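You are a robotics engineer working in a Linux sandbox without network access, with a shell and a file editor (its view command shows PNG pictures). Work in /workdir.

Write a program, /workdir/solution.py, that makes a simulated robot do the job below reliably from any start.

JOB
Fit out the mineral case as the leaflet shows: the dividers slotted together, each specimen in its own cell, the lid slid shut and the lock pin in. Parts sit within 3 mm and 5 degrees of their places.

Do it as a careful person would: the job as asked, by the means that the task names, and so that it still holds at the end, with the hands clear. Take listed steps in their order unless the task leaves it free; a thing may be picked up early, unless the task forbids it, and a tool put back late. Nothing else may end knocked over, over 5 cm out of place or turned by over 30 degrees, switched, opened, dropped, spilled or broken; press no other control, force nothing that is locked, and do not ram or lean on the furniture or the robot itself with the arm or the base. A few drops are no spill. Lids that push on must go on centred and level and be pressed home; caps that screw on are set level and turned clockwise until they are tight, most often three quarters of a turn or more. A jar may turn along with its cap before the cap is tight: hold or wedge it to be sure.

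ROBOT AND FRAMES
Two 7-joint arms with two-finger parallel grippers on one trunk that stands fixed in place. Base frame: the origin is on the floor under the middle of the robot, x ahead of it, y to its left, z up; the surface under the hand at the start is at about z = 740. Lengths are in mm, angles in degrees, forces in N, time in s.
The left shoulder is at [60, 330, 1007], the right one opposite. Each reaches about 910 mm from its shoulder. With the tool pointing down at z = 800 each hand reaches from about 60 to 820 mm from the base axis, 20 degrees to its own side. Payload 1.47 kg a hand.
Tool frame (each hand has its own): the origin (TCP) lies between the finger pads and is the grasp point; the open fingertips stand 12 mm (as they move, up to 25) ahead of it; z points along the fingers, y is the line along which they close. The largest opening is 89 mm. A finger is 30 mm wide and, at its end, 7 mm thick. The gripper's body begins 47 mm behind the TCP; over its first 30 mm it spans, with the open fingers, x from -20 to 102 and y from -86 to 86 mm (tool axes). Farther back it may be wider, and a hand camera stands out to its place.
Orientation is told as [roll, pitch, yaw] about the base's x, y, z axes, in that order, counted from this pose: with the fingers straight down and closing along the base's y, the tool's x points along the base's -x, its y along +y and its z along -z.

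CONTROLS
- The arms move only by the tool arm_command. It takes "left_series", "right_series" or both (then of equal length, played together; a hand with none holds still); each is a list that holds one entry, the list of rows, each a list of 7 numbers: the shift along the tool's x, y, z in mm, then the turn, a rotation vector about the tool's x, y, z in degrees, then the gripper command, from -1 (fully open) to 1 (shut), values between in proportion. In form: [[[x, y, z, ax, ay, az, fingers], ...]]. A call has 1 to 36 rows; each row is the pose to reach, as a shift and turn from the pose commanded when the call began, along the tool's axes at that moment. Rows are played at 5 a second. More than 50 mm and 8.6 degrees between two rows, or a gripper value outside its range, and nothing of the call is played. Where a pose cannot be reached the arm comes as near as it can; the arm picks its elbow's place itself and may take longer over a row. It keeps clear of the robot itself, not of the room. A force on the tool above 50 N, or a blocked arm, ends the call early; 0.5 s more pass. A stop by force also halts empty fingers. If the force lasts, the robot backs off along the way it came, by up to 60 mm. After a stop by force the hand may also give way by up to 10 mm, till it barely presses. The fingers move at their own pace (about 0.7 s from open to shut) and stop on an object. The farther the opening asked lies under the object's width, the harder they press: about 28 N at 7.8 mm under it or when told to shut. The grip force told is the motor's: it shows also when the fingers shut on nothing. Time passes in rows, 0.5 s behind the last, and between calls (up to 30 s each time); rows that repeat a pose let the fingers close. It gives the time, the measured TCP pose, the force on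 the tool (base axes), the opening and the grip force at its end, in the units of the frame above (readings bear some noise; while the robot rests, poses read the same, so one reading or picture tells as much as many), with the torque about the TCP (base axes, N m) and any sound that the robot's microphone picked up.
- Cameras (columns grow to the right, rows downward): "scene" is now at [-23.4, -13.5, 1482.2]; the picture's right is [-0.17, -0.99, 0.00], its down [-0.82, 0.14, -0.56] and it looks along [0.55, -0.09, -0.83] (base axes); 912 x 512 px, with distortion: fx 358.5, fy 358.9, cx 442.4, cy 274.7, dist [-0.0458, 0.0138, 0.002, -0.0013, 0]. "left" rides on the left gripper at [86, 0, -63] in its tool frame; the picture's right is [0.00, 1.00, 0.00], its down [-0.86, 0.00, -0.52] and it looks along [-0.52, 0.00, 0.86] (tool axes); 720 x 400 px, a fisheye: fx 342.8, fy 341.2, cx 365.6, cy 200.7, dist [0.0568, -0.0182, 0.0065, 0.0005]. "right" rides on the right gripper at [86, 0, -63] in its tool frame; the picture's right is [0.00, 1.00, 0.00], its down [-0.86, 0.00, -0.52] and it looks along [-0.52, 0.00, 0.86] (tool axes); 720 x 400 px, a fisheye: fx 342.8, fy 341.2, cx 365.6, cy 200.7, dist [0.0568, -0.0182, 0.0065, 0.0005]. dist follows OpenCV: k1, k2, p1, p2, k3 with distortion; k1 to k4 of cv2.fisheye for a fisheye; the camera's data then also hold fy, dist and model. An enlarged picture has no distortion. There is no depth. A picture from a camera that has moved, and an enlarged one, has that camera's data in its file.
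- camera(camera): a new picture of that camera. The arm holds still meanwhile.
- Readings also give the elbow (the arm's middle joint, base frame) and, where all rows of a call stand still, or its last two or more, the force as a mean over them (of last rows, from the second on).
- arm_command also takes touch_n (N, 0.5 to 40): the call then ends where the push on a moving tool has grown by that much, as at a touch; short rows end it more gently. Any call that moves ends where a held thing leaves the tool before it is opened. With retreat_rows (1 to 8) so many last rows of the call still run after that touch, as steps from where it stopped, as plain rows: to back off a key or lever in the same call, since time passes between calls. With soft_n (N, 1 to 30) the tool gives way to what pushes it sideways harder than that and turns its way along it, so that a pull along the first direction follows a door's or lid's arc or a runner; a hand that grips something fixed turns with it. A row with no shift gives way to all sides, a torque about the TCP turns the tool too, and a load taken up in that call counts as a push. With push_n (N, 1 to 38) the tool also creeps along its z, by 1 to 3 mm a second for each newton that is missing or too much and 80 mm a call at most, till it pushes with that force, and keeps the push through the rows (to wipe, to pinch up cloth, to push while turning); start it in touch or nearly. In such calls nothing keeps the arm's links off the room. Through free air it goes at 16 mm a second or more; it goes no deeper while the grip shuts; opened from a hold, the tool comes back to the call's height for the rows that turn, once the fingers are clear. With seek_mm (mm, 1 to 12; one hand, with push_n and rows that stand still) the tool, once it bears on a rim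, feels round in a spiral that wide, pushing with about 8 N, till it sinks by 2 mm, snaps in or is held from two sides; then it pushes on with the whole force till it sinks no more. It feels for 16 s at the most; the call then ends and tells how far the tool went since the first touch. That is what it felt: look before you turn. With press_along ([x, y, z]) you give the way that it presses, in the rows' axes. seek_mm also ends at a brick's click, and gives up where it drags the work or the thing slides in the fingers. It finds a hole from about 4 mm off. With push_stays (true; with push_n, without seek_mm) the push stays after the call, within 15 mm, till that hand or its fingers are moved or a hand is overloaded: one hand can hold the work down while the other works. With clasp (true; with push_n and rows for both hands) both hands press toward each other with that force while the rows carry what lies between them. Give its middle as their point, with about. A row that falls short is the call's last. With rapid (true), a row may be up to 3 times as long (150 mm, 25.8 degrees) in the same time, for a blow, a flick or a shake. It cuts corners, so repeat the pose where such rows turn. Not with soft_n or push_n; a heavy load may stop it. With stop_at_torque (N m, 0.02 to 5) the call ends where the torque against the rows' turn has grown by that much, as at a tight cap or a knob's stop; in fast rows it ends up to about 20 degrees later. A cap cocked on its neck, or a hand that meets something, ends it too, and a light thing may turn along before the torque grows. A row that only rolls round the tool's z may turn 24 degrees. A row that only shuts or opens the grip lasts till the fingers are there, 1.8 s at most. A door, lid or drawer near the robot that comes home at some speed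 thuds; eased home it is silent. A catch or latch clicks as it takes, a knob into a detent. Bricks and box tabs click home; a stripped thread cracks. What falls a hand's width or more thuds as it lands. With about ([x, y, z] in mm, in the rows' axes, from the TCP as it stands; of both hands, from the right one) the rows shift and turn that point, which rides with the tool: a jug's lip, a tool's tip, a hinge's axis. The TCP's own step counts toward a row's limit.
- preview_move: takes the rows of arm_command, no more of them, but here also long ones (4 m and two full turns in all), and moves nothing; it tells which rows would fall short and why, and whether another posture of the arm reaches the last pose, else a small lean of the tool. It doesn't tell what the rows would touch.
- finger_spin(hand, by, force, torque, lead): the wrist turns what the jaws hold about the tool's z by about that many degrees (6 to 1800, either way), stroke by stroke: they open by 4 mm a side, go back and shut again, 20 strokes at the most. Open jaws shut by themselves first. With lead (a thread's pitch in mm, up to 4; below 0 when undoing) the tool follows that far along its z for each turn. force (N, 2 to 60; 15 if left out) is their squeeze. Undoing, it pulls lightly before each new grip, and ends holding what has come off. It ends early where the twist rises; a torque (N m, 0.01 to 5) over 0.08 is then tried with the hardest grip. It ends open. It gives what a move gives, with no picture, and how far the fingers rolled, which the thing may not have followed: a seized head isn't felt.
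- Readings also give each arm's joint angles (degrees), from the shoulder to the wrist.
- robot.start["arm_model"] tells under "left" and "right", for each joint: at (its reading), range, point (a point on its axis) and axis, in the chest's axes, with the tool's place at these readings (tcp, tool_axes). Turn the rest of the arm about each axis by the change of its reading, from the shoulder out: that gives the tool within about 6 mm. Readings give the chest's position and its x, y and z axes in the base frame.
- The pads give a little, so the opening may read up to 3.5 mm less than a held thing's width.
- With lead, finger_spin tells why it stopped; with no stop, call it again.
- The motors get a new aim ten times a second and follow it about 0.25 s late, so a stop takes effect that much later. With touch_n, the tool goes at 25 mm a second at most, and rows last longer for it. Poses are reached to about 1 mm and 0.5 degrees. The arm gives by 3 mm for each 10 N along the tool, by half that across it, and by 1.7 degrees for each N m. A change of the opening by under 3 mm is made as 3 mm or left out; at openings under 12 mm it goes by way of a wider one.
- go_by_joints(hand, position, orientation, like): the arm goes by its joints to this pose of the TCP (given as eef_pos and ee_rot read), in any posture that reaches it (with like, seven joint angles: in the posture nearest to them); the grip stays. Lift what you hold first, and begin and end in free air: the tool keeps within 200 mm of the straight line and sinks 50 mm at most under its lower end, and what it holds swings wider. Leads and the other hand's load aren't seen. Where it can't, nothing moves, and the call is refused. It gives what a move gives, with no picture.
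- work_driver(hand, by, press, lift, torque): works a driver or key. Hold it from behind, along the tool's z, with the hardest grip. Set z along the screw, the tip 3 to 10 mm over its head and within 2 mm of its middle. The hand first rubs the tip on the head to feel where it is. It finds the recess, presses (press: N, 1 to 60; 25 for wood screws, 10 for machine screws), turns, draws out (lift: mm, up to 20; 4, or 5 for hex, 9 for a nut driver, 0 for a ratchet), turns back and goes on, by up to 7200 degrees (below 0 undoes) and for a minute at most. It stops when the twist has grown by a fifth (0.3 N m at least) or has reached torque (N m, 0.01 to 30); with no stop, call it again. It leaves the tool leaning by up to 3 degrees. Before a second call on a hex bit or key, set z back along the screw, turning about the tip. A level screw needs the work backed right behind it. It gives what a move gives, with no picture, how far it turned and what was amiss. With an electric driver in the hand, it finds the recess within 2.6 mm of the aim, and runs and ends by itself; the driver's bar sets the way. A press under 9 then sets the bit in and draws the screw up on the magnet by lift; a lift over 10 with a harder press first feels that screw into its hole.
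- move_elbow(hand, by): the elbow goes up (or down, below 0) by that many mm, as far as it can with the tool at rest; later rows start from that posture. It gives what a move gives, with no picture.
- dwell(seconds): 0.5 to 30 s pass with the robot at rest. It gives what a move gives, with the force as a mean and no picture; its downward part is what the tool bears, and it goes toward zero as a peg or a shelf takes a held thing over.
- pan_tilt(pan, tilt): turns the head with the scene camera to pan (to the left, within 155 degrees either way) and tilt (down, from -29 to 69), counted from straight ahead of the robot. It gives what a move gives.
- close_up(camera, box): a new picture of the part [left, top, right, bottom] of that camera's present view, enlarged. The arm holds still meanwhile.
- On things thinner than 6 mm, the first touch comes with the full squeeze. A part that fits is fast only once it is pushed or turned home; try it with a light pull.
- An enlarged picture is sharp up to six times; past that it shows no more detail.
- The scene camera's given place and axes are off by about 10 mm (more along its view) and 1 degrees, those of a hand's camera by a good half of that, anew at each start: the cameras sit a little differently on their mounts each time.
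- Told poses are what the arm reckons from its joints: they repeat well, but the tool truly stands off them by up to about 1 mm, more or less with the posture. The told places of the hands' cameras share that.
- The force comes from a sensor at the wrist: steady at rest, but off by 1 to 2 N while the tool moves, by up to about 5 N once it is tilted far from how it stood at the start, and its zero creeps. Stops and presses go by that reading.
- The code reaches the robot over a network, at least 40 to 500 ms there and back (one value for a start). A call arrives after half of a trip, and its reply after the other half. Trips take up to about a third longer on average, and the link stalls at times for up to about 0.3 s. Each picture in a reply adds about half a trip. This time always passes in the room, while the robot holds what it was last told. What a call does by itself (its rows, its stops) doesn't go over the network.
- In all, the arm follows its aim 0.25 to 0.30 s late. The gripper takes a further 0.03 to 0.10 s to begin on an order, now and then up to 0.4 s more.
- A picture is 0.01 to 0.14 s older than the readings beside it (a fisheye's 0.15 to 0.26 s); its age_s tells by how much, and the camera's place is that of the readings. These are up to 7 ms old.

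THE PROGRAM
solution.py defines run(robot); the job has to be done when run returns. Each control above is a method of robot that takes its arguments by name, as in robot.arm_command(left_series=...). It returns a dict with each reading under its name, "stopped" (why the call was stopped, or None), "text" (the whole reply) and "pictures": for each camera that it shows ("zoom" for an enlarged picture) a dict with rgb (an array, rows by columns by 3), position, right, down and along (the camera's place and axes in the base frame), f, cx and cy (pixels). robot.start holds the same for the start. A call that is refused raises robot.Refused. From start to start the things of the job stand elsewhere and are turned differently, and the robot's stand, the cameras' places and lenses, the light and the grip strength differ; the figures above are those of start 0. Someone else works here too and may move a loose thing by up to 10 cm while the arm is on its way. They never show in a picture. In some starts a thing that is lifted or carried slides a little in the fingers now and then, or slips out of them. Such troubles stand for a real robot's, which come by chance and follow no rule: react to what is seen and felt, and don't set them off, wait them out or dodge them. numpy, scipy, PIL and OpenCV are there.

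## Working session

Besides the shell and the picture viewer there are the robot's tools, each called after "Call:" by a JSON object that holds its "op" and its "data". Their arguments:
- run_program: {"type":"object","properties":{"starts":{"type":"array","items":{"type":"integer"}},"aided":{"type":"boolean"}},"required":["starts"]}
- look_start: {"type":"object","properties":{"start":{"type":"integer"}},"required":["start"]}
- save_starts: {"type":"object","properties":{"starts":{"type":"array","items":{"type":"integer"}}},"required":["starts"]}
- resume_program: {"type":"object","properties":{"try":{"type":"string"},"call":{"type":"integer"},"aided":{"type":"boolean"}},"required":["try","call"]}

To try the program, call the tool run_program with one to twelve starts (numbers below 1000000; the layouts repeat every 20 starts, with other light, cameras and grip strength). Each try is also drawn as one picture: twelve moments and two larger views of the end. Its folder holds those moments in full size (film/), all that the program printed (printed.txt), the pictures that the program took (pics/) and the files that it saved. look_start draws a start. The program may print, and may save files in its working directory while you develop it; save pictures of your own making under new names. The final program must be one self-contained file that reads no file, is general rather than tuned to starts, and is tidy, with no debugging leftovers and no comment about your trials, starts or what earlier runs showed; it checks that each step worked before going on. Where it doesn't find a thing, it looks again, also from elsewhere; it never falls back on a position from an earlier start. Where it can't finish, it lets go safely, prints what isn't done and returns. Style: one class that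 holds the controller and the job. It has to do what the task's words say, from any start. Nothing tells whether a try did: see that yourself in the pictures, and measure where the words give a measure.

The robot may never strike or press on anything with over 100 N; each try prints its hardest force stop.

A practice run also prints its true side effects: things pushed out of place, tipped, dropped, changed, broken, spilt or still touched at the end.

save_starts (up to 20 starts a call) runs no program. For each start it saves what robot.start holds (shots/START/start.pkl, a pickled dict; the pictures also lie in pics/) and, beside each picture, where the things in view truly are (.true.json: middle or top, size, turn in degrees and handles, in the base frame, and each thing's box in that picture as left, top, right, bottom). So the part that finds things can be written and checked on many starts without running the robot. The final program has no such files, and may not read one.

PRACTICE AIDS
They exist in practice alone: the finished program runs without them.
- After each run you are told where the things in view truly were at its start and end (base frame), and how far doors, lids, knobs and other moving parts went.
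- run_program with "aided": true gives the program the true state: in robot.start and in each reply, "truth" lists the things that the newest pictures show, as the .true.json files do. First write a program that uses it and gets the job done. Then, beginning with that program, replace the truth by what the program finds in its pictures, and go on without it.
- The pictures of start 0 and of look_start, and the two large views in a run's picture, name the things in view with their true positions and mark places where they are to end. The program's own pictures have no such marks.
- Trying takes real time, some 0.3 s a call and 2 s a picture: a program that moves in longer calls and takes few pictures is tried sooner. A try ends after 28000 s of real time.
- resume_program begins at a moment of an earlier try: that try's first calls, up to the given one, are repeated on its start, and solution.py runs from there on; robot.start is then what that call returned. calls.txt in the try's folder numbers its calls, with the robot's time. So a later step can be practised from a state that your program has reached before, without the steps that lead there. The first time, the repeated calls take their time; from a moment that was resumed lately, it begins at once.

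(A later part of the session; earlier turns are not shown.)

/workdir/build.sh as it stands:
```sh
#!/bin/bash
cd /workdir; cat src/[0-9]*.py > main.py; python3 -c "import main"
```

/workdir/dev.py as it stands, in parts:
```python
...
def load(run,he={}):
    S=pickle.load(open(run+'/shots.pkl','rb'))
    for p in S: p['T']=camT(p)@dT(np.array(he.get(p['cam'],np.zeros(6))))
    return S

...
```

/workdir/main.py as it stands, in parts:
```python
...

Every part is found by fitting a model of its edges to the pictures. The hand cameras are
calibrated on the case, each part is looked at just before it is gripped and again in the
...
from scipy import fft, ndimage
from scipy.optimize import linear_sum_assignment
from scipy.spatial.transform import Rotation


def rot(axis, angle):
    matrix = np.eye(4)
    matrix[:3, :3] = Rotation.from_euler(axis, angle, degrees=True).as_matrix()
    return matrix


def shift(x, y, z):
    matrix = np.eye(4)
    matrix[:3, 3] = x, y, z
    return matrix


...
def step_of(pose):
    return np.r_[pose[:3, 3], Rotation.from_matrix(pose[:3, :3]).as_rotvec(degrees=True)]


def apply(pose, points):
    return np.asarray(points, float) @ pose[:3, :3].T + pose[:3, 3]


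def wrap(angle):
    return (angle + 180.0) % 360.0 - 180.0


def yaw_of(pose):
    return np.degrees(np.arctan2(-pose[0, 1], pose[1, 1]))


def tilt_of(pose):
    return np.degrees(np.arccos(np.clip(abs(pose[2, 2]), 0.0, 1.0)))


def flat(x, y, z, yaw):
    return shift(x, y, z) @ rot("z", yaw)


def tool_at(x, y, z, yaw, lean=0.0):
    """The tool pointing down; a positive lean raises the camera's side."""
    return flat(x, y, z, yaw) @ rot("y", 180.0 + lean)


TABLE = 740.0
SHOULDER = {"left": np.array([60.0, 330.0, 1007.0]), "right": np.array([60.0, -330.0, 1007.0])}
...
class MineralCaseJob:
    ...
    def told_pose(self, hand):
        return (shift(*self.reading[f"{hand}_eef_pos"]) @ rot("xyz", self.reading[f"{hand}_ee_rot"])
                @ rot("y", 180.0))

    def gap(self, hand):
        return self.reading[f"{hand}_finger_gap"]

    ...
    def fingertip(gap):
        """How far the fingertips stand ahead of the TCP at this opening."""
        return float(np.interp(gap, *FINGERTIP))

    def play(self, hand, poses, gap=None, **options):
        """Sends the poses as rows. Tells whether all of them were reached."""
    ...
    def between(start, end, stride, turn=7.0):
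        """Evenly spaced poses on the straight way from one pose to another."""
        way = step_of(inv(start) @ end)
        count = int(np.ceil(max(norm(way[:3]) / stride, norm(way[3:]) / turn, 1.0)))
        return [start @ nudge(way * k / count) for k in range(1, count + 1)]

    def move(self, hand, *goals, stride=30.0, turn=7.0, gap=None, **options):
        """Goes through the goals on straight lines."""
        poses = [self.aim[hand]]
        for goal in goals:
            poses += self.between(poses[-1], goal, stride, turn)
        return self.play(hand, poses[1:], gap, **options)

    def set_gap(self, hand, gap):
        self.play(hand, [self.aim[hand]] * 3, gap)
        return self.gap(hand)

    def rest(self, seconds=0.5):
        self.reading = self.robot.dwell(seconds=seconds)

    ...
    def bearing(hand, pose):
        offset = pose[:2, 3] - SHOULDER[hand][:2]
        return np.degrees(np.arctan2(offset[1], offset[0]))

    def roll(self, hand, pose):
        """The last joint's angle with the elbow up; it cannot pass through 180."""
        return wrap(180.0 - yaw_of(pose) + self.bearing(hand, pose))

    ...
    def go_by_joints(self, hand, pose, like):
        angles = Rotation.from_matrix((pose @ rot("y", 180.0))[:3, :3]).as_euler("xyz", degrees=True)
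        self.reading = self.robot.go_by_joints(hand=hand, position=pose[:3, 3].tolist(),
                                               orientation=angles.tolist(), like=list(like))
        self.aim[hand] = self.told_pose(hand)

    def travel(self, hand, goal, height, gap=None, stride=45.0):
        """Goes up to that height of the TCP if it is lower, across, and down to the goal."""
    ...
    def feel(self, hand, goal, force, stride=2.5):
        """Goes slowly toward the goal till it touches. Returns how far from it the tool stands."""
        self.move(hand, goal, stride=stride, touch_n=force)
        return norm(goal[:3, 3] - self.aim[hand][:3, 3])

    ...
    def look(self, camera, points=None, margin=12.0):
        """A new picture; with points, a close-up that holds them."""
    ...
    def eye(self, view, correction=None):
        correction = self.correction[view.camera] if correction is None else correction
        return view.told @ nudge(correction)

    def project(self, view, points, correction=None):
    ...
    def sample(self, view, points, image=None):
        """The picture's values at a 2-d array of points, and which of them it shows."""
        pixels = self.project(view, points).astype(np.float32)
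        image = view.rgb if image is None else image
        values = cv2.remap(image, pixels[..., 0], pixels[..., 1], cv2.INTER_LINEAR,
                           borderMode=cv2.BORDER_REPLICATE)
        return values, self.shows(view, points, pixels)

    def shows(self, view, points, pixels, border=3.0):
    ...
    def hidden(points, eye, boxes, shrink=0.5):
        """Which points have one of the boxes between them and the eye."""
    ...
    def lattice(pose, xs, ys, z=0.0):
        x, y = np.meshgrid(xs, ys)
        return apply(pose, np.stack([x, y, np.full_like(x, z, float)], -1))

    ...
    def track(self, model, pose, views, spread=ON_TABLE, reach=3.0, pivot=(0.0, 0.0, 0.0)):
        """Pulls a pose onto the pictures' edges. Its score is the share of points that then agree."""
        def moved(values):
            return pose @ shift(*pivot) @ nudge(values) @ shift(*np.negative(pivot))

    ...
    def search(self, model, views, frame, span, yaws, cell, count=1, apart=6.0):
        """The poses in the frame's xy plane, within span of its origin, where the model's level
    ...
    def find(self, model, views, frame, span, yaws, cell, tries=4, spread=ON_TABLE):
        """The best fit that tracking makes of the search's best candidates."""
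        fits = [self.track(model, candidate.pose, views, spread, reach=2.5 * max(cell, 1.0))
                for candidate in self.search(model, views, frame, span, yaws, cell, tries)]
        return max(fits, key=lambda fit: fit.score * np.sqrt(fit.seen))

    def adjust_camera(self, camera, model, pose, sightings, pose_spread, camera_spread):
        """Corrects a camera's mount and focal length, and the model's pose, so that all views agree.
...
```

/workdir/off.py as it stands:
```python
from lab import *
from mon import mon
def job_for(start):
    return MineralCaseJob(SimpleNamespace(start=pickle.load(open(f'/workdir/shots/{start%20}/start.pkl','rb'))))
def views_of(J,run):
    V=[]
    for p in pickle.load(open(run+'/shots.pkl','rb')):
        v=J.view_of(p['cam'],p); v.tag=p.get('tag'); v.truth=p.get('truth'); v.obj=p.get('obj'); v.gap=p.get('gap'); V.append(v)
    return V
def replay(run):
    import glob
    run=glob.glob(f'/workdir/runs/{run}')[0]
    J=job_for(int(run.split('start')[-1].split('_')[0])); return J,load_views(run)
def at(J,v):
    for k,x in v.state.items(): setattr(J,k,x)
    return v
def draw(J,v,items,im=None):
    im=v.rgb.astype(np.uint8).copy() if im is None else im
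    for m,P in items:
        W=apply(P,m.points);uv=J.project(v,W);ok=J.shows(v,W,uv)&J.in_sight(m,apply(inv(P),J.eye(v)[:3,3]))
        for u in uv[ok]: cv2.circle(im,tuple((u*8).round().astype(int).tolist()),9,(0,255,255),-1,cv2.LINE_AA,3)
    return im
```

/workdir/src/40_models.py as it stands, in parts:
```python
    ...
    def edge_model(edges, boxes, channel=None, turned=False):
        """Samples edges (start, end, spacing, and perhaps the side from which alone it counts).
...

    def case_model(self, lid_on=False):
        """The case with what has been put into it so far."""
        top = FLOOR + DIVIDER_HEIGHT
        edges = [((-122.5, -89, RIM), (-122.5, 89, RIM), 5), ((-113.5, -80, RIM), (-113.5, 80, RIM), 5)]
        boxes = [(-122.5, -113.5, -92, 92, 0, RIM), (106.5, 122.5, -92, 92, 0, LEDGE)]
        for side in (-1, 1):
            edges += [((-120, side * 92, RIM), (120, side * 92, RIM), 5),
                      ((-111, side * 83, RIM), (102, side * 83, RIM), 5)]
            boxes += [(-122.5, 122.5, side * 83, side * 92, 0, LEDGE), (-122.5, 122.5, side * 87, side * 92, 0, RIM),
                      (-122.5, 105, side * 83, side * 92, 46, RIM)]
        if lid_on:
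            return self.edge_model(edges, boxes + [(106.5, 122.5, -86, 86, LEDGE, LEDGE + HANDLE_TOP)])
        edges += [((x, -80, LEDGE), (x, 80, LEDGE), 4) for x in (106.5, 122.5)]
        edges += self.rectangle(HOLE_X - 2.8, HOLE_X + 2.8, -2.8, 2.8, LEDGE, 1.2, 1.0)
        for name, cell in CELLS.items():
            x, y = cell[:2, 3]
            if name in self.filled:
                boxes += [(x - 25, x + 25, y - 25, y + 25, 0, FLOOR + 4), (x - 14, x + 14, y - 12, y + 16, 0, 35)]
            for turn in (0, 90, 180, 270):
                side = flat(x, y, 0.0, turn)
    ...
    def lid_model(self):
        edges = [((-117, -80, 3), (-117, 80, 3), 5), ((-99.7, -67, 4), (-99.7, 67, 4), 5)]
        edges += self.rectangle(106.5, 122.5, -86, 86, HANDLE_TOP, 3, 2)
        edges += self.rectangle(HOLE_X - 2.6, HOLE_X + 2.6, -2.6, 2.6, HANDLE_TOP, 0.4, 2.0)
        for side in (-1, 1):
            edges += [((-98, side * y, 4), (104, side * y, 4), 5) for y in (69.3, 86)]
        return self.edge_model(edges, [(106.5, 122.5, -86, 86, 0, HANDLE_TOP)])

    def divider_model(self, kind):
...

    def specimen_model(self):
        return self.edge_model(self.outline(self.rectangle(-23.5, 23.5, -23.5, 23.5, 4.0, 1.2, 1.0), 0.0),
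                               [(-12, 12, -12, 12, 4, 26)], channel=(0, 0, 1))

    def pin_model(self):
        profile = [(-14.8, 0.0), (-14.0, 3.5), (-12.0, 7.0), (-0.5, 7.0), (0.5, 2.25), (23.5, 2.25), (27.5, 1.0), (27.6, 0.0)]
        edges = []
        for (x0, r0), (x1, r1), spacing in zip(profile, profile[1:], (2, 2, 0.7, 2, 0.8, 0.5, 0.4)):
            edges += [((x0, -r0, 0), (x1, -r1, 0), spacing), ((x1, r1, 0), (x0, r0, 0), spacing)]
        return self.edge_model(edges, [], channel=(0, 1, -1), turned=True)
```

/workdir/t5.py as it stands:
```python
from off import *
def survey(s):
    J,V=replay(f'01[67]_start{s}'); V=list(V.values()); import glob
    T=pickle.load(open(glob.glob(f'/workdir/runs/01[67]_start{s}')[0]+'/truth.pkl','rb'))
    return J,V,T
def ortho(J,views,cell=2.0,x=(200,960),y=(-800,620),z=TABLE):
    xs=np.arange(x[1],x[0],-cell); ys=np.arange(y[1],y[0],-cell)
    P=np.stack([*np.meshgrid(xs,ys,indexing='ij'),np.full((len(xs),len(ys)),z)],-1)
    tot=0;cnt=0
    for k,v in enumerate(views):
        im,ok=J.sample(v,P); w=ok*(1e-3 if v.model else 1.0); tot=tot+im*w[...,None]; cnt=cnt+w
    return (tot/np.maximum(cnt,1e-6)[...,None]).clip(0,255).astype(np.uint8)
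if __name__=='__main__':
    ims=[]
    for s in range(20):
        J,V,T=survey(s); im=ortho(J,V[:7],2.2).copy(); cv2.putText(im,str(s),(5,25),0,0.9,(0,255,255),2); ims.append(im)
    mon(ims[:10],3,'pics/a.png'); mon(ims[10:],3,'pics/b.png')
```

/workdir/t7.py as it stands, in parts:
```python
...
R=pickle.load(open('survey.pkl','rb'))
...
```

```bash
cd /workdir; cat > t8.py <<'EOF'
from t7 import *
ims={'obsidian':[],'galena':[],'pyrite':[]}
for s in range(20):
    J,V,T=survey(s); J.correction['scene']=R[s]['corr']; sv=V[1:7]; row=[]
    for n in ims:
        a=[a for a in T if n in a['name']][0]; m,sc,p=min(R[s]['spec'],key=lambda x:norm(x[2][:2,3]-a['centre'][:2]))
        g=np.linspace(-9,9,10); core=np.concatenate([J.lattice(p,g,g,z) for z in (9,13,17)])
        ring=np.concatenate([J.lattice(p@rot('z',a),np.linspace(-20,20,15),[20.0],4.0) for a in (0,90,180,270)])
        def values(points): return np.concatenate([rgb[shown] for rgb,shown in (J.sample(v,points) for v in sv)])
        w=np.percentile(values(ring),65,axis=0)+10
        if n!='pyrite': row.append(np.log((np.percentile(values(core),[10,30,50,75],axis=0)+10)/w).mean(1))
        v=max(sv,key=lambda v:J.shows(v,core,J.project(v,core)).mean()+v.focal[0]*1e-5)
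        g=np.arange(-30,30,0.5); im,_=J.sample(v,J.lattice(flat(*p[:3,3],-90),g,-g,10.)); ims[n].append(im.clip(0,255).astype(np.uint8))
    print(s,*row)
mon(sum(ims.values(),[]),10)
EOF
python3 t8.py
```

```text
0 [-1.85 -1.71 -1.44 -1.35] [-1.31 -0.68 -0.43 -0.32]
1 [-1.55 -1.28 -1.2  -1.14] [-1.4  -1.18 -0.92 -0.78]
2 [-1.7  -1.64 -1.6  -1.47] [-1.27 -1.17 -1.1  -1.02]
3 [-1.73 -1.59 -1.48 -1.32] [-1.74 -1.4  -1.13 -0.93]
4 [-1.77 -1.51 -1.4  -1.29] [-1.92 -1.36 -1.07 -0.91]
5 [-2.01 -1.87 -1.56 -1.36] [-0.6  -0.46 -0.4  -0.25]
6 [-2.12 -1.98 -1.52 -1.43] [-1.75 -1.16 -0.95 -0.81]
7 [-1.68 -1.51 -1.42 -1.27] [-1.18 -0.63 -0.49 -0.42]
8 [-1.7  -1.43 -1.31  0.08] [-1.35 -1.14 -1.04 -0.9 ]
9 [-1.8  -1.53 -1.16  0.06] [-1.2  -1.01 -0.84 -0.66]
10 [-1.64 -1.52 -1.43 -0.63] [-1.14 -0.87 -0.76 -0.67]
11 [-1.77 -1.65 -1.42 -0.13] [-1.95 -1.44 -1.18 -0.94]
12 [-2.16 -1.98 -1.44 -1.32] [-1.15 -0.92 -0.82 -0.72]
13 [-1.4  -1.18 -1.11 -1.07] [-1.1  -0.92 -0.69 -0.6 ]
14 [-1.76 -1.48 -1.41 -1.31] [-1.95 -1.26 -1.08 -0.76]
15 [-1.37 -1.08 -0.9  -0.59] [-1.03 -0.92 -0.83 -0.72]
16 [-1.85 -1.78 -1.71 -1.48] [-1.33 -1.18 -1.09 -0.97]
17 [-1.68 -1.37 -1.09 -0.98] [-1.18 -0.98 -0.89 -0.81]
18 [-2.01 -1.76 -1.51 -1.32] [-1.97 -1.27 -1.05 -0.88]
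19 [-1.66 -1.46 -1.32 -0.2 ] [-0.84 -0.6  -0.51 -0.45]
```

View /workdir/pics/a.png

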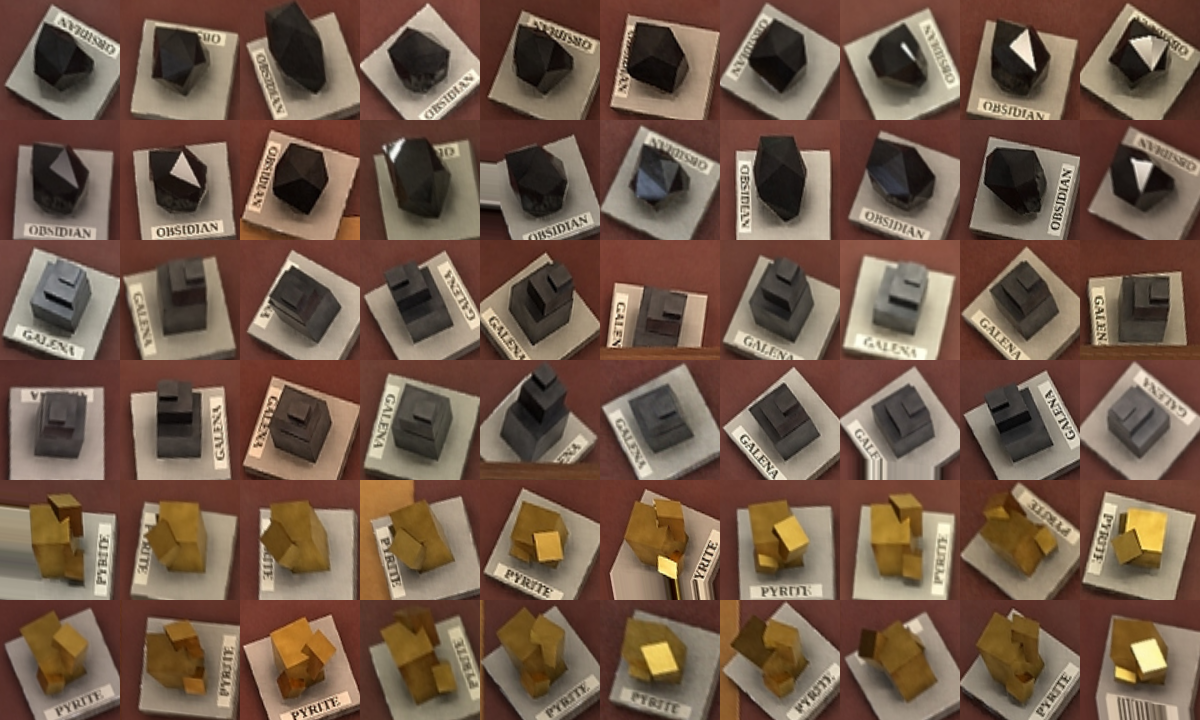

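```bash
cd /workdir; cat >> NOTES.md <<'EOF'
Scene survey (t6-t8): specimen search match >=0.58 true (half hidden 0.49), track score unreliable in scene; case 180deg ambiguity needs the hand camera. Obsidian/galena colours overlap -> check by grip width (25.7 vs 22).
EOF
python3 - <<'EOF'
import re
p='/workdir/src/00_head.py'; s=open(p).read()
s=s.replace("from scipy.optimize import linear_sum_assignment\n","from scipy.optimize import linear_sum_assignment\nfrom scipy.sparse import csgraph, csr_matrix\n")
a=s.index("TABLE = 740.0")
s=s[:a]+'''def grips(x, y, z, turns, leans=(0,)):
    """Tool poses in a part's frame with the fingertips at this point of it."""
    return [tool_at(x, y, z + 12.0 * abs(np.sin(np.radians(lean))), turn, lean) @ shift(0, 0, -25)
            for lean in leans for turn in turns]


def corners(x, y, z=0.0):
    return np.array([(a, b, z) for a in x for b in y], float)


TABLE = 740.0
CRUISE = TABLE + 105.0
MAP_X, MAP_Y = np.arange(120.0, 1000.0, 5.0), np.arange(-900.0, 700.0, 5.0)
CARD_SLOPE = 0.5

SHOULDER = {"right": np.array([60.0, -330.0, 1007.0]), "left": np.array([60.0, 330.0, 1007.0])}
HOME = {hand: (tool_at(400, at[1], 1000, 180), (0, -27, 0, 137, 0, 70, 0)) for hand, at in SHOULDER.items()}
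PARKED = {"left": (tool_at(200, 640, 1050, 240), (-66, -27, 0, 129, 0, 78, -6)),
          "right": (tool_at(250, -560, 1050, 180), (0, -46, -34, 133, -24, 87, -24))}
WRIST_BACK, WRIST_SIDE, STRETCH, ROLL_LIMIT = 247.0, 76.0, (130.0, 634.0), 160.0
HAND = np.vstack([corners((-15, 15), (-30, 30), 25), corners((-30, 30), (-75, 75), -47),
                  corners((105,), (-30, 30), -47), corners((-50, 50), (-50, 50), -150)])
CAMERA_MOUNT = shift(86.0, 0.0, -63.0) @ rot("xyz", [-31.1, 0.0, 90.0])
FULL_GAP = 88.8
FINGERTIP = ([0.0, 6.5, 22.0, 44.0, 66.0, 89.0], [24.1, 24.8, 25.2, 23.6, 19.7, 13.0])

FLOOR, LEDGE, RIM = 7.0, 41.0, 51.0
CASE_OUTLINE = corners((-122.5, 122.5), (-92, 92))
PITCH, GRID_X = 54.0, -3.5
HOLE_X, HANDLE_TOP, LID_NOSE = 114.5, 18.0, -117.0
PIN_HEAD, PIN_SHAFT = 14.8, 27.5
PIN_SEAT = shift(HOLE_X, 0.0, LEDGE + HANDLE_TOP) @ rot("y", 90.0)
DIVIDER_LENGTH = {"long": 218.0, "short": 164.0}
DIVIDER_HEIGHT = 20.0
DIVIDER_SEATS = [("long", flat(GRID_X, y * PITCH, FLOOR, 0.0)) for y in (0.5, -0.5)] + [
    ("short", flat(GRID_X + x * PITCH, 0.0, FLOOR, 90.0)) for x in (-1, 0, 1)]
KEY = [["pyrite", "malachite", "quartz", "garnet"],
       ["lapis", "calcite", "obsidian", "sulphur"],
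       ["amethyst", "galena", "rhodonite", "amazonite"]]
CELLS = {name: shift(GRID_X + (column - 1.5) * PITCH, (1 - row) * PITCH, FLOOR)
         for row, names in enumerate(KEY) for column, name in enumerate(names)}

# Each mineral's red, green and blue, as logarithms of their ratios to those of its white base.
COLOURS = {"pyrite": (-0.26, -0.48, -1.21), "malachite": (-1.33, -0.45, -0.83), "quartz": (0.13, 0.15, 0.22),
           "garnet": (-0.56, -1.55, -1.5), "lapis": (-0.85, -0.59, 0.06), "calcite": (0.24, -0.03, -0.75),
           "obsidian": (-1.4, -1.4, -1.4), "sulphur": (0.05, -0.03, -1.36), "amethyst": (-0.51, -0.86, -0.2),
           "galena": (-0.9, -0.9, -0.85), "rhodonite": (0.17, -0.25, -0.07), "amazonite": (-0.48, 0.07, 0.08)}

# Grips, the better ones first. A specimen goes into its cell with the fingers closing from front to back.
SQUARE_GRIPS = grips(0, 2, 12, (0, 180))
SPECIMEN_GRIPS = (grips(0, 2, 12, (0, 180), (0, 10, 20, -15)) + grips(0, 2, 12, (90, 270), (0, 10, 20, -15))
                  + grips(0, 2, 12, range(0, 360, 30), (20, 30, 40)))
DIVIDER_GRIP = {kind: grips(75.0 - length / 2.0, 0, 6, (0,))[0] for kind, length in DIVIDER_LENGTH.items()}
LID_GRIPS = grips(HOLE_X, 0, 6, (-90, 90), (0, 10, 20, -10))
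WALL_GRIPS = grips(-118, 0, RIM - 10, (90, 270)) + [grip for y in (-87.5, 87.5)
                                                    for grip in grips(0, y, RIM - 10, (0, 180))]
PIN_GRIPS = grips(-7, 0, -5, (180, 0))
LEANING_PIN_GRIP = tool_at(-7, 0, 0, 180, 50) @ shift(9, 0, -17)

# How far a fit may move a pose: shifts along and turns about the part's own axes.
ON_TABLE = (10.0, 10.0, 0.0, 0.0, 0.0, 10.0)
NEARLY_LEVEL = (10.0, 10.0, 10.0, 1.0, 1.0, 10.0)
FLAT_ON_TABLE = (10.0, 10.0, 1.5, 0.0, 0.0, 10.0)


class MineralCaseJob:
    """The controller of both arms and the job that it does with them."""

'''
open(p,'w').write(s)
EOF
cat > src/10_init.py <<'EOF'
    def __init__(self, robot):
        self.robot = robot
        self.reading = robot.start
        self.aim = {hand: self.told_pose(hand) for hand in SHOULDER}
        self.grip = {hand: self.gap(hand) for hand in SHOULDER}
        self.lens = dict(robot.start["pictures"])
        self.correction = {camera: np.zeros(7) for camera in ("scene", "left", "right")}
        self.models = {"lid": self.lid_model(), "specimen": self.specimen_model(), "pin": self.pin_model(),
                       "long": self.divider_model("long"), "short": self.divider_model("short")}
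        self.active = None
        self.load = None
        self.occupied = self.to_cards = None
        self.case = None
        self.loose = {}
        self.seated = []
        self.filled = []
        self.lid_on = False

    @staticmethod
    def require(condition, complaint):
        if not condition:
            raise RuntimeError(complaint)

EOF
cat > src/25_hands.py <<'EOF'
    # ---------------------------------------------------------------- what the hands can do, and doing it

    def usable(self, hand, pose, spare=0.0):
        """Whether the arm reaches this pose with its elbow up, and the hand stays off the cards."""
        wrist = apply(pose, (0, 0, -WRIST_BACK)) - SHOULDER[hand]
        along = wrist @ pose[:3, 2]
        stretch = np.hypot(along, norm(wrist - along * pose[:3, 2]) - WRIST_SIDE)
        return (STRETCH[0] + spare < stretch < STRETCH[1] - spare
                and abs(self.roll(hand, pose)) < ROLL_LIMIT - spare / 2.0
                and self.clear_of_cards(apply(pose, HAND), 5.0 + spare))

    def choose(self, options, poses, hands=tuple(SHOULDER), spare=0.0):
        """The first grip with which a hand can hold a part at all these poses, and that hand."""
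        for grip in options:
            for hand in hands:
                if all(self.usable(hand, pose @ grip, spare) for pose in poses):
                    return hand, grip
        return None

    def viewpoint(self, hand, point, distance, turn=0.0, side=0.0):
        """A pose from which the hand's camera sees the point; the tool leans if the point is far."""
        target = shift(*point)
        for lean in (0, 10, 20, 30, 40, -15):
            pose = (target @ tool_at(0, 0, 0, 180.0 + self.bearing(hand, target), lean)
                    @ rot("z", turn) @ shift(0, side, -distance))
            if self.usable(hand, pose):
                return pose
        return None

    def park(self):
        """Takes the working arm out of the scene camera's view of the table."""
        if self.active:
            self.travel(self.active, HOME[self.active][0], CRUISE)
            self.go_by_joints(self.active, *PARKED[self.active])
            self.active = None

    def use(self, hand):
        """One arm works at a time; the other one is parked."""
        if hand != self.active:
            self.park()
            self.map_table()
            self.go_by_joints(hand, *HOME[hand])
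            self.active = hand

    def go(self, hand, pose, gap=None):
        self.use(hand)
        self.require(self.travel(hand, pose, CRUISE, gap), f"the {hand} hand did not get there")

    def grasp(self, hand, pose, widths, opening):
        """Comes in along the fingers and shuts them on something within these widths."""
        self.move(hand, pose @ shift(0, 0, -25))
        self.require(self.feel(hand, pose, 5.0, 4.0) < 3.0, "the fingers met something on their way down")
        self.shut(hand, widths, opening)

    def shut(self, hand, widths, opening):
        self.load = SimpleNamespace(origin=self.aim[hand], opening=opening)
        self.require(widths[0] < self.set_gap(hand, 0.0) < widths[1], "the fingers missed it")

    def lift(self, hand, height=25.0):
        self.require(self.move(hand, self.aim[hand] @ shift(0, 0, -height), stride=7.0), "it was lost as it was lifted")

    def carry(self, hand, pose):
        self.require(self.travel(hand, pose, CRUISE, stride=30.0) and self.gap(hand) > 1.5, "it was lost on the way")

    def release(self, hand, gap, retreat=60.0):
        self.set_gap(hand, gap)
        self.load = None
        start = self.aim[hand]
        self.play(hand, self.between(start, start @ shift(0, 0, -24), 8.0)
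                  + self.between(start @ shift(0, 0, -24), start @ shift(0, 0, -retreat), 25.0))

    def set_down(self, hand, pose):
        """Carries the load to this pose of the tool and leaves it there, if it bears on the table."""
        self.carry(hand, pose @ shift(0, 0, -45))
        self.feel(hand, pose @ shift(0, 0, -8), 4.0, 4.0)
        self.require(self.feel(hand, shift(0, 0, -2) @ pose, 3.0) < 12.0, "its place on the table is taken")
        self.release(hand, self.load.opening)

EOF
cat > src/60_table.py <<'EOF'
    # ---------------------------------------------------------------- the map of the table

    def map_table(self):
        """Marks all that is not bare felt, and measures the distances to the cards that stand behind."""
        points = self.lattice(np.eye(4), MAP_X, MAP_Y, TABLE)
        rgb = cv2.GaussianBlur(self.sample(self.look("scene"), points)[0], (0, 0), 0.8) + 10.0
        middle = (abs(points[..., 0] - 520.0) < 130.0) & (abs(points[..., 1]) < 350.0)
        tone = np.log(rgb / np.median(rgb[middle], 0))
        hue = tone - tone.mean(-1, keepdims=True)
        self.occupied = ndimage.binary_opening((norm(hue, axis=-1) > 0.13) | (tone.mean(-1) > 0.5), np.ones((2, 2)))
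        if self.loose.get("lid"):
            self.occupied |= self.area(self.loose["lid"][0], 130.0, 94.0)
        pale = ndimage.binary_fill_holes((tone[..., 2] > 0.6) & (points[..., 0] > 560.0))
        self.to_cards = 5.0 * ndimage.distance_transform_edt(~ndimage.binary_opening(pale, np.ones((15, 15))))

    def area(self, pose, half_x, half_y):
        """The map's cells within a rectangle about this pose."""
        local = self.lattice(inv(pose), MAP_X, MAP_Y)
        return (abs(local[..., 0]) < half_x) & (abs(local[..., 1]) < half_y)

    @staticmethod
    def map_at(layer, points):
        rows, columns = (np.clip(np.round((points[..., k] - axis[0]) / 5.0).astype(int), 0, len(axis) - 1)
                         for k, axis in ((1, MAP_Y), (0, MAP_X)))
        return layer[rows, columns]

    def clear_of_cards(self, points, margin):
        """The cards lean back, so a point may lie the farther behind their feet the higher it is."""
        return self.map_at(self.to_cards, points - np.outer(points[:, 2] - TABLE, (CARD_SLOPE, 0, 0))).min() > margin

    def specimen_areas(self):
        return {name: self.area(poses[0], 33.0, 33.0) for name, poses in self.loose.items() if name in CELLS and poses}

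    def free_spots(self, near, room, taken=False):
        """Spots of bare felt with that much room round them; the near and roomy ones come first."""
        blocked = np.any([self.occupied | taken | self.area(self.case, 130.0, 100.0), *self.specimen_areas().values()], 0)
        clearance = 5.0 * ndimage.distance_transform_edt(np.pad(~blocked, 1))[1:-1:3, 1:-1:3]
        points = self.lattice(np.eye(4), MAP_X, MAP_Y, TABLE)[::3, ::3][clearance > room]
        cost = norm(points[:, :2] - near[:2], axis=1) - 4.0 * np.minimum(clearance[clearance > room], room + 25.0)
        return points[np.argsort(cost)]

    # ---------------------------------------------------------------- finding the parts

    def table_views(self):
        self.park()
        return [self.look("scene", corners((x - 190, x + 190), (y - 270, y + 270), TABLE))
                for x in (380, 680) for y in (320, -90, -500)]

    def survey(self):
        """Finds the case and all loose parts with the scene camera."""
        views = self.table_views()
        fit = self.find(self.case_model(), views, self.case, 130.0, np.arange(-30, 31, 2), 2.0)
        if norm(step_of(inv(self.case) @ fit.pose)) > 4.0:
            self.case = fit.pose
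        left = [kind for number, (kind, _) in enumerate(DIVIDER_SEATS) if number not in self.seated]
        whole = flat(540.0, -100.0, TABLE, 0.0), (330.0, 680.0)
        self.loose = {name: self.spot(name, views, *whole) for name in {*left, "pin", *["lid"] * (not self.lid_on)}}
        self.map_table()
        self.loose.update(self.spot_specimens(views, *whole))

    def beside_case(self, pose, margin):
        x, y, _ = abs(apply(inv(self.case), pose[:3, 3]))
        return x > 122.5 + margin or y > 92.0 + margin

    def spot(self, name, views, frame, span):
        """Places where a part seems to lie, the likeliest first."""
        if name in CELLS:
            return self.spot_specimens(views, frame, span).get(name, [])
        model = self.models[name]
        if name == "lid":
            found = self.search(model, views, frame, span, np.arange(0, 360, 2), 2.5, 8, 60.0)
            return [it.pose for it in found if self.beside_case(it.pose, 40.0) and it.match > 0.5][:2]
        frame = frame @ shift(0, 0, 7.0)
        if name == "pin":
            found = self.search(model, views, frame, span, np.arange(0, 360, 10), 1.5, 12, 40.0)
            return [it.pose for it in found if self.beside_case(it.pose, 0.0) and it.match > 0.35][:3]
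        found = self.search(model, views, frame, span, np.arange(0, 180, 1.5), 1.5, 8, 20.0)
        return [it.pose for it in found if self.beside_case(it.pose, 10.0) and it.match > 0.45][:4]

    def spot_specimens(self, views, frame, span):
        """Finds specimens by their square bases and names them by their colours."""
        model, names = self.models["specimen"], [name for name in CELLS if name not in self.filled]
        if not names:
            return {}
        found = self.search(model, views, frame, span, np.arange(0, 90, 6), 1.5, 24, 55.0)
        poses = [self.track(model, it.pose, views).pose for it in found if it.match > 0.6
                 and self.beside_case(it.pose, 15.0) and self.map_at(self.to_cards, it.pose[:3, 3]) > 0.0]
        unlike = np.array([self.unlikeness(self.colour(views, pose), names) for pose in poses]).reshape(-1, len(names))
        return {names[column]: [self.label_to_front(views, poses[row], 1.15)]
                for row, column in zip(*linear_sum_assignment(np.minimum(unlike, 6.0))) if unlike[row, column] < 6.0}

    def colour(self, views, pose):
        """A specimen's colour against that of its own base, which cancels the light's."""
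        def values(points):
            return np.concatenate([rgb[shown] for rgb, shown in (self.sample(view, points) for view in views)] + [np.ones((1, 3))])

        across = np.linspace(-7.0, 7.0, 8)
        mineral = values(np.vstack([self.lattice(pose, across, across, z) for z in (10, 14, 18)]))
        base = values(np.vstack([self.lattice(pose @ rot("z", turn), np.linspace(-20, 20, 15), [20.0], 4.0)
                                 for turn in (0, 90, 180, 270)]))
        return np.log((np.median(mineral, 0) + 10.0) / (np.percentile(base, 65, axis=0) + 10.0))

    @staticmethod
    def unlikeness(colour, names):
        off = np.array([colour - COLOURS[name] for name in names])
        return np.hypot(norm(off - off.mean(1, keepdims=True), axis=1) / 0.12, off.mean(1) / 0.3)

    def label_to_front(self, views, pose, threshold):
        """Turns a specimen's pose so that the side with the print is its front. If no side
        shows print above the threshold, the label lies behind the mineral."""
        sides, prints = [pose @ rot("z", turn) for turn in (0, 90, 180, 270)], []
        strip = self.lattice(np.eye(4), np.arange(-16.0, 16.1, 0.5), np.arange(-21.5, -17.9, 0.5), 4.0)
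        for side in sides:
            contrasts = []
            for view in views:
                tone, shown = self.sample(view, apply(side, strip), view.tone.mean(-1))
                shown &= ~self.hidden(strip.reshape(-1, 3), apply(inv(side), self.eye(view)[:3, 3]),
                                      [(-16, 16, -16, 16, 4, 30)]).reshape(shown.shape)
                if shown.mean() > 0.4:
                    contrasts.append(100.0 * np.median((abs(tone[:, 2:] - tone[:, :-2]) / tone[:, 1:-1])[shown[:, 1:-1]]))
            prints.append(max(contrasts, default=threshold))
        return sides[int(np.argmax(prints))]

    def candidates(self, name):
        """Where to look for a part: where it was seen, where a new survey sees it, and where
        the hands' cameras see it from above."""
        yield from list(self.loose.get(name, []))
        self.survey()
        yield from list(self.loose.get(name, []))
        behind = self.case[:2, 3] + (150.0, 0.0)
        for x, y in [behind] + [(x, y) for y in (-550, -200, 100, 380) for x in (420, 640)]:
            for hand in SHOULDER if y < 0 else reversed(SHOULDER):
                if (pose := self.viewpoint(hand, (x, y, TABLE), 220.0)) is not None:
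                    self.go(hand, pose, FULL_GAP)
                    yield from self.spot(name, [self.look(hand)], flat(x - 30.0, y, TABLE, 0.0), (170.0, 260.0))[:1]
                    break

    def inspect(self, hand, name, pose):
        """A part's exact pose from a close-up, or None if it is not about there."""
        model = self.models["specimen" if name in CELLS else name]
        view = self.look(hand, np.vstack([apply(shift(*offset) @ pose, model.points)
                                          for offset in corners((-15, 15), (-15, 15))]))
        if name in DIVIDER_LENGTH:
            fit = self.find(model, [view], pose, (25.0, 14.0), np.arange(-3, 3.1, 1), 1.0, spread=FLAT_ON_TABLE)
        elif name == "lid":
            fit = self.find(model, [view], pose, 25.0, np.arange(-4, 4.1, 1), 1.5, spread=FLAT_ON_TABLE)
        else:
            fit = self.find(model, [view], pose, 22.0, np.arange(-20, 21, 4), 1.0, spread=FLAT_ON_TABLE)
        if fit.score < 0.7:
            return None
        return self.label_to_front([view], fit.pose, 1.5) if name in CELLS else fit.pose

    def approach(self, name, plan, opening, distance):
        """Brings a hand over a part. plan names the hand and the grip for a pose of the part."""
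        for pose in self.candidates(name):
            for _ in range(3):
                if (choice := plan(pose)) is None:
                    break
                hand, grip = choice
                self.go(hand, pose @ grip @ shift(0, 0, -distance), opening)
                expected, pose = pose, self.inspect(hand, name, pose)
                if pose is None:
                    break
                if norm(step_of(inv(expected) @ pose)) < 15.0:
                    others = [other for other in self.loose.get(name, []) if norm((other - pose)[:2, 3]) > 20.0]
                    self.loose[name] = [pose] + others
                    return hand, grip, pose
        raise RuntimeError("it is nowhere to be seen within reach")

EOF
cat > src/70_case.py <<'EOF'
    # ---------------------------------------------------------------- the case

    def prepare(self):
        """Finds the case, calibrates all three cameras on it and surveys the table."""
        for hand in reversed(SHOULDER):
            self.go_by_joints(hand, *PARKED[hand])
        self.active = None
        self.robot.pan_tilt(pan=-6.0, tilt=54.0)
        self.lens["scene"] = self.robot.camera(camera="scene")["pictures"]["scene"]
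        model = self.case_model()
        found = self.search(model, self.table_views(), flat(520.0, -100.0, TABLE, 0.0), (300.0, 500.0),
                            np.arange(0, 180, 2), 2.5, 3, 120.0)
        for candidate in found:
            self.case = candidate.pose
            if self.calibrate("right") or self.calibrate("right"):
                break
        else:
            raise RuntimeError("the case is nowhere to be seen")
        self.require(self.calibrate("left") or self.calibrate("left"), "the left camera does not see the case")
        self.park()
        view = self.look("scene", apply(self.case, CASE_OUTLINE), 30.0)
        fit = self.find(model, [view], self.case, 50.0, np.arange(-3, 3.1, 1), 2.0, 6, NEARLY_LEVEL)
        self.require(fit.score > 0.5, "the scene camera does not see the case")
        self.adjust_camera("scene", model, self.case, [(view, fit.pose)], (0, 0, 0, 0, 0, 0), (10, 10, 15, 1, 1, 1, 0.3))
        self.survey()

    def calibrate(self, hand):
        """Looks at the case from five sides and corrects the hand's camera so that they agree."""
        self.use(hand)
        model, case, sightings = self.case_model(), self.case, []
        for distance, turn, side in ((200, 0, -60), (200, 0, 60), (160, 80, 0), (160, -80, 0), (130, 0, 0)):
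            if (pose := self.viewpoint(hand, case[:3, 3], distance, turn, side)) is None:
                continue
            self.go(hand, pose, FULL_GAP)
            view = self.look(hand, apply(case, 1.2 * CASE_OUTLINE + (0, 0, RIM)))
            fit = max((self.find(model, [view], case @ rot("z", end), 35.0 if sightings else 110.0,
                                 np.arange(-4, 4.1, 1), 1.5, 4, NEARLY_LEVEL) for end in ((0,) if sightings else (0, 180))),
                      key=lambda fit: fit.score)
            if fit.score > 0.6:
                case = flat(*fit.pose[:2, 3], TABLE, yaw_of(fit.pose))
                sightings.append((view, fit.pose))
            elif not sightings:
                return False
        if len(sightings) < 4:
            return False
        self.case = self.adjust_camera(hand, model, case, sightings, (30, 30, 0, 0, 0, 5), (6, 6, 6, 1, 1, 1, 1))
        if all(self.track(model, self.case, [view], (0.3, 0.3, 0.3, 0, 0, 0), 1.0).score > 0.55 for view, _ in sightings):
            return True
        self.correction[hand] = np.zeros(7)
        return False

    def refit_case(self, view):
        """Follows a small shift of the case. Tells whether the view shows it there."""
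        fit = self.track(self.case_model(), self.case, [view], FLAT_ON_TABLE, 2.5)
        if fit.score > 0.5:
            self.case = flat(*fit.pose[:2, 3], TABLE, yaw_of(fit.pose))
        return fit.score > 0.5

    def locate_case(self, hand):
        """Looks from high up for a case that has been shifted."""
        pose = self.viewpoint(hand, self.case[:3, 3], 210.0)
        self.require(pose is not None, "the case is out of sight")
        self.go(hand, pose)
        fit = self.find(self.case_model(), [self.look(hand)], self.case, 120.0, np.arange(-30, 31, 2), 2.0)
        self.require(fit.score > 0.5, "the case is not where it was")
        self.case = fit.pose

    def bring_case(self, suitable):
        """Slides the case over the felt, if need be, till it stands where suitable(case, spare) holds."""
        for _ in range(8):
            if suitable(self.case, 0.0):
                return
            self.survey()
            path = self.plan_slide(suitable)
            swept = np.any([self.area(pose, 135.0, 105.0) for pose in path[2:]], 0)
            in_the_way = [name for name, area in self.specimen_areas().items()
                          if (area & swept & ~self.area(self.case, 140.0, 110.0)).any()]
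            for name in in_the_way:
                self.relay(name, *self.approach(name, lambda pose: self.choose(SPECIMEN_GRIPS, [pose]), 46.0, 65.0), swept)
            self.slide_case(path)
        raise RuntimeError("the case could not be brought within reach")

    def plan_slide(self, suitable):
        """The cheapest path to a suitable pose, in steps of 10 mm and 6 degrees. It keeps to bare
        felt, but may cross specimens, which can be moved."""
        own = self.area(self.case, 140.0, 110.0)
        specimens = np.any([np.zeros_like(own), *self.specimen_areas().values()], 0)
        fixed = self.occupied & ~own & ~ndimage.binary_dilation(specimens, iterations=3)
        turns, steps = np.arange(-180.0, 181.0, 6.0), np.arange(-300.0, 301.0, 10.0)
        places = self.lattice(shift(*self.case[:3, 3]), steps, steps)
        reach = np.arange(-170.0, 171.0, 5.0)
        cost = []
        for turn in turns:
            local = self.lattice(rot("z", -yaw_of(self.case) - turn), reach, reach)
            footprint = ((abs(local[..., 0]) < 132.0) & (abs(local[..., 1]) < 101.0)).astype(np.float32)
            blocked, hindered = (self.map_at(cv2.filter2D(layer.astype(np.float32), -1, footprint), places) > 0.5
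                                 for layer in (fixed, specimens & ~own))
            cost.append(1.0 + 10.0 * hindered + 1e4 * blocked)
        cost = np.array(cost)
        index = np.arange(cost.size).reshape(cost.shape)
        first, second = (np.concatenate([np.delete(index, end, axis).ravel() for axis in range(3)]) for end in (-1, 0))
        graph = csr_matrix((cost.flat[first] + cost.flat[second], (first, second)), (cost.size, cost.size))
        distance, before = csgraph.dijkstra(graph, False, cost.size // 2, True, limit=5e3)

        def state(node):
            turn, row, column = np.unravel_index(node, cost.shape)
            return np.r_[places[row, column], yaw_of(self.case) + turns[turn]]

        goals = index[::2, ::2, ::2][np.isfinite(distance).reshape(cost.shape)[::2, ::2, ::2]]
        nodes = [next((node for node in goals[np.argsort(distance[goals])] if suitable(flat(*state(node)), 15.0)), None)]
        self.require(nodes[0] is not None, "there is no room to slide the case to")
        while before[nodes[0]] >= 0:
            nodes.insert(0, before[nodes[0]])
        states = np.pad([state(node) for node in nodes], ((1, 1), (0, 0)), "edge")
        return [flat(*smooth) for smooth in ndimage.uniform_filter1d(states, 3, 0, mode="nearest")]

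    def slide_case(self, path):
        """Pinches a wall and takes the case along the path for as long as that grip can follow."""
        def steps(option):
            hand, grip = option
            return next((k for k, pose in enumerate(path) if not self.usable(hand, pose @ grip, 3.0)), len(path))

        hand, grip = max(((hand, grip) for hand in SHOULDER for grip in WALL_GRIPS), key=steps)
        path = path[:steps((hand, grip))]
        self.require(len(path) > 2, "no wall of the case is within reach")
        self.go(hand, self.case @ grip @ shift(0, 0, -70), 25.0)
        view = self.look(hand)
        fit = self.find(self.case_model(), [view], self.case, 10.0, (-2, -1, 0, 1, 2), 1.0)
        self.require(fit.score > 0.5, "the case is not where it was")
        self.grasp(hand, fit.pose @ grip, (4.0, 13.0), 25.0)
        self.load = None
        arrived = self.move(hand, *(pose @ grip for pose in path), stride=7.0, turn=3.0)
        self.case = self.aim[hand] @ inv(grip)
        self.case = flat(*self.case[:2, 3], TABLE, yaw_of(self.case))
        self.release(hand, 25.0)
        self.locate_case(hand)
        self.require(arrived, "the case stuck on its way")

    def fillable(self, case, spare):
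        """Whether the right hand reaches all cells."""
        return all(self.choose(SQUARE_GRIPS, [case @ cell], ["right"], spare) for cell in CELLS.values())

    def lid_way(self, case):
        return [case @ shift(x, 0.0, LEDGE) for x in (240.0, 120.0, 0.0)]

    def closable(self, case, spare):
        """Whether a hand can take the lid from where it lies and slide it in, and the pin can follow."""
        outline = apply(case, corners((122.5, 240.0, 365.0), (-86, 86), LEDGE))
        return (outline[:, 0].min() > 170.0 + spare and self.clear_of_cards(outline, 20.0 + spare)
                and any(self.can_lean(hand, case @ PIN_SEAT, spare) for hand in SHOULDER)
                and any(self.choose([grip], self.loose["lid"][:1], [hand])
                        and self.choose([grip], self.lid_way(case), [hand], spare)
                        for grip in LID_GRIPS for hand in SHOULDER))

    def align(self, hand, seat, held, height, measure):
        """Carries the load to that height over its seat in the case and finds both again.
        measure(view, pose) tells the load's true pose. Returns its pose in the tool's frame."""
        for _ in range(3):
            self.carry(hand, shift(0, 0, height) @ self.case @ seat @ inv(held))
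            self.rest()
            view = self.look(hand, apply(self.aim[hand], [(92, 0, 11), (-50, 0, 11), (20, 80, 40), (20, -80, 40)]), 0.0)
            if self.refit_case(view):
                return inv(view.tool) @ measure(view, view.tool @ held)
            self.locate_case(hand)
        raise RuntimeError("the case is not to be seen under the hand")

EOF
cat > src/80_job.py <<'EOF'
    # ---------------------------------------------------------------- dividers

    def seat_divider(self, number):
        self.bring_case(self.fillable)
        kind, seat = DIVIDER_SEATS[number]
        half, grip = DIVIDER_LENGTH[kind] / 2.0, DIVIDER_GRIP[kind]

        def better_end(pose):
            return min((np.eye(4), rot("z", 180.0)), key=lambda end: abs(self.roll("right", pose @ end @ grip)))

        def measure(view, pose):
            near_end = self.edge_model([((-half, 1.2, 0), (-half, -1.2, 0), 0.2)], [], channel=(0, 1, 0))
            return self.track(near_end, pose, [view], (10, 0, 0, 0, 0, 0), 5.0).pose

        hand, chosen, pose = self.approach(
            kind, lambda pose: self.choose([better_end(pose) @ grip], [pose], ["right"]), 18.0, 110.0)
        self.grasp(hand, pose @ chosen, (1.0, 6.0), 14.0)
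        self.lift(hand)
        self.loose[kind].pop(0)
        seat, held = seat @ better_end(self.case @ seat), inv(grip)
        for _ in range(3):
            held = self.align(hand, seat @ shift(6, 0, 0), held, 52.0, measure)
            goal = self.case @ seat @ inv(held)
            self.move(hand, shift(0, 0, 48) @ goal)
            above = self.feel(hand, shift(0, 0, -4) @ goal, 6.0, 3.0) - 4.0
            if 1.0 < above < 14.0:
                above = self.feel(hand, shift(0, 0, -8) @ goal, 20.0) - 8.0
            if above < 1.0:
                self.release(hand, 14.0)
                self.seated.append(number)
                return
        raise RuntimeError("it does not go into its slots")

    # ---------------------------------------------------------------- specimens

    def place_specimen(self, name):
        self.bring_case(self.fillable)

        def direct(pose):
            return self.choose(SQUARE_GRIPS, [pose, self.case @ CELLS[name]], ["right"]) or self.choose(
                SQUARE_GRIPS, [pose, self.case @ CELLS[name]], ["left"])

        def plan(pose):
            return direct(pose) or self.choose(SPECIMEN_GRIPS, [pose])

        for _ in range(3):
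            hand, grip, pose = self.approach(name, plan, 46.0, 65.0)
            if tilt_of(grip) < 1.0 and abs(grip[1, 1]) > 0.9 and self.usable(hand, self.case @ CELLS[name] @ grip):
                break
            self.relay(name, hand, grip, pose)
        else:
            raise RuntimeError("no hand reaches both it and its cell")
        held = self.pick_specimen(name, hand, grip, pose)
        for _ in range(3):
            held = self.align(hand, CELLS[name], held, 52.0, self.held_specimen)
            goal = self.case @ CELLS[name] @ inv(held)
            self.move(hand, shift(0, 0, 49) @ goal)
            self.feel(hand, shift(0, 0, 25) @ goal, 4.0, 4.0)
            if self.feel(hand, shift(0, 0, 15) @ goal, 3.0, 1.5) < 1.5 and self.feel(hand, shift(0, 0, -1.5) @ goal, 4.0) < 6.0:
                self.release(hand, self.gap(hand) + 5.0, 75.0)
                self.filled.append(name)
                del self.loose[name]
                self.refit_case(self.look(hand))
                return
        raise RuntimeError("it does not go into its cell")

    def pick_specimen(self, name, hand, grip, pose):
        """Lifts a specimen and returns its pose in the tool's frame."""
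        self.grasp(hand, pose @ grip, (14.0, 36.0), 46.0)
        self.lift(hand, 15.0)
        self.rest()
        expected = self.aim[hand] @ inv(grip)
        view = self.look(hand, apply(expected, corners((-32, 32), (-32, 32))))
        return inv(view.tool) @ self.held_specimen(view, view.tool @ inv(grip))

    def held_specimen(self, view, pose):
        model = self.models["specimen"]
        fit = self.track(model, pose, [view], (5, 5, 1, 0, 0, 10), 2.0)
        if fit.score < 0.85:
            fit = max(fit, self.find(model, [view], pose, 7.0, np.arange(-15, 16, 3), 1.0, 3, (5, 5, 3, 0, 0, 10)),
                      key=lambda fit: fit.score)
        return fit.pose

    def relay(self, name, hand, grip, pose, taken=False):
        """Moves a specimen to a free spot from which the right hand can take it to its cell."""
        cell = self.case @ CELLS[name]
        upright = [option for option in SQUARE_GRIPS if self.usable("right", cell @ option)] or SQUARE_GRIPS
        places = (flat(*spot, yaw_of(pose) + turn)
                  for spot in self.free_spots((pose[:3, 3] + cell[:3, 3]) / 2.0, 48.0, taken)
                  for turn in (0, 30, -30, 60, -60, 90, -90, 135, -135, 180))
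        place = next((place for place in places if self.usable(hand, place @ grip, 10.0)
                      and self.choose(upright, [place], ["right"], 40.0)), None)
        self.require(place is not None, "there is no free spot to pass it on")
        self.grasp(hand, pose @ grip, (14.0, 40.0), 46.0)
        self.lift(hand)
        self.set_down(hand, place @ grip)
        self.loose[name] = [place]

    # ---------------------------------------------------------------- lid and pin

    def slide_lid(self):
        self.approach("lid", lambda pose: self.choose(LID_GRIPS, [pose]), 36.0, 150.0)
        self.bring_case(self.closable)
        hand, grip, pose = self.approach(
            "lid", lambda pose: self.choose(LID_GRIPS, [pose, *self.lid_way(self.case)]), 36.0, 150.0)
        self.grasp(hand, pose @ grip, (11.0, 19.0), 36.0)
        self.lift(hand)
        self.loose["lid"] = []

        def nose_at(x, z, dip):
            return self.case @ shift(x, 0, LEDGE + z) @ rot("y", -dip) @ shift(-LID_NOSE, 0, 0) @ grip

        ready = nose_at(117.0, 25.0, 1.5)
        if abs(self.roll(hand, ready) - self.roll(hand, self.aim[hand])) > 40.0:
            for end in (self.aim[hand], ready):
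                self.carry(hand, tool_at(420.0, SHOULDER[hand][1], 0.0, 180.0 - self.roll(hand, end))
                           @ shift(0, 0, -CRUISE) if tilt_of(grip) < 1.0 else
                           flat(420.0, SHOULDER[hand][1], CRUISE, 180.0 - self.roll(hand, end) - yaw_of(grip))
                           @ shift(*-grip[:3, 3]) @ grip)
        self.carry(hand, ready)
        self.look(hand)
        self.look("scene", apply(self.case, corners((60, 200), (-110, 110), LEDGE)))
        self.move(hand, nose_at(117.0, 8.0, 1.5), stride=6.0)
        self.require(self.feel(hand, nose_at(117.0, -3.0, 1.5), 6.0, 3.0) < 5.0, "the lid does not come down on the wall")
        for x, z, dip in ((107, -3, 1.5), (97, -2, 1.2), (80, -1, 0.8), (50, 0, 0.4), (20, 0.3, 0.1), (-100, 0.4, 0)):
            self.require(self.feel(hand, nose_at(x, z, dip), 6.0, 4.0) < 3.0, "the lid jams in its grooves")
        self.load = None
        self.lid_on = True
        self.feel(hand, nose_at(LID_NOSE - 3.0, 0.4, 0.0), 8.0)
        self.release(hand, 36.0)

    def can_lean(self, hand, pin, spare=0.0):
        """Whether the hand can take the leaning grip on the pin, with the lean across its forearm."""
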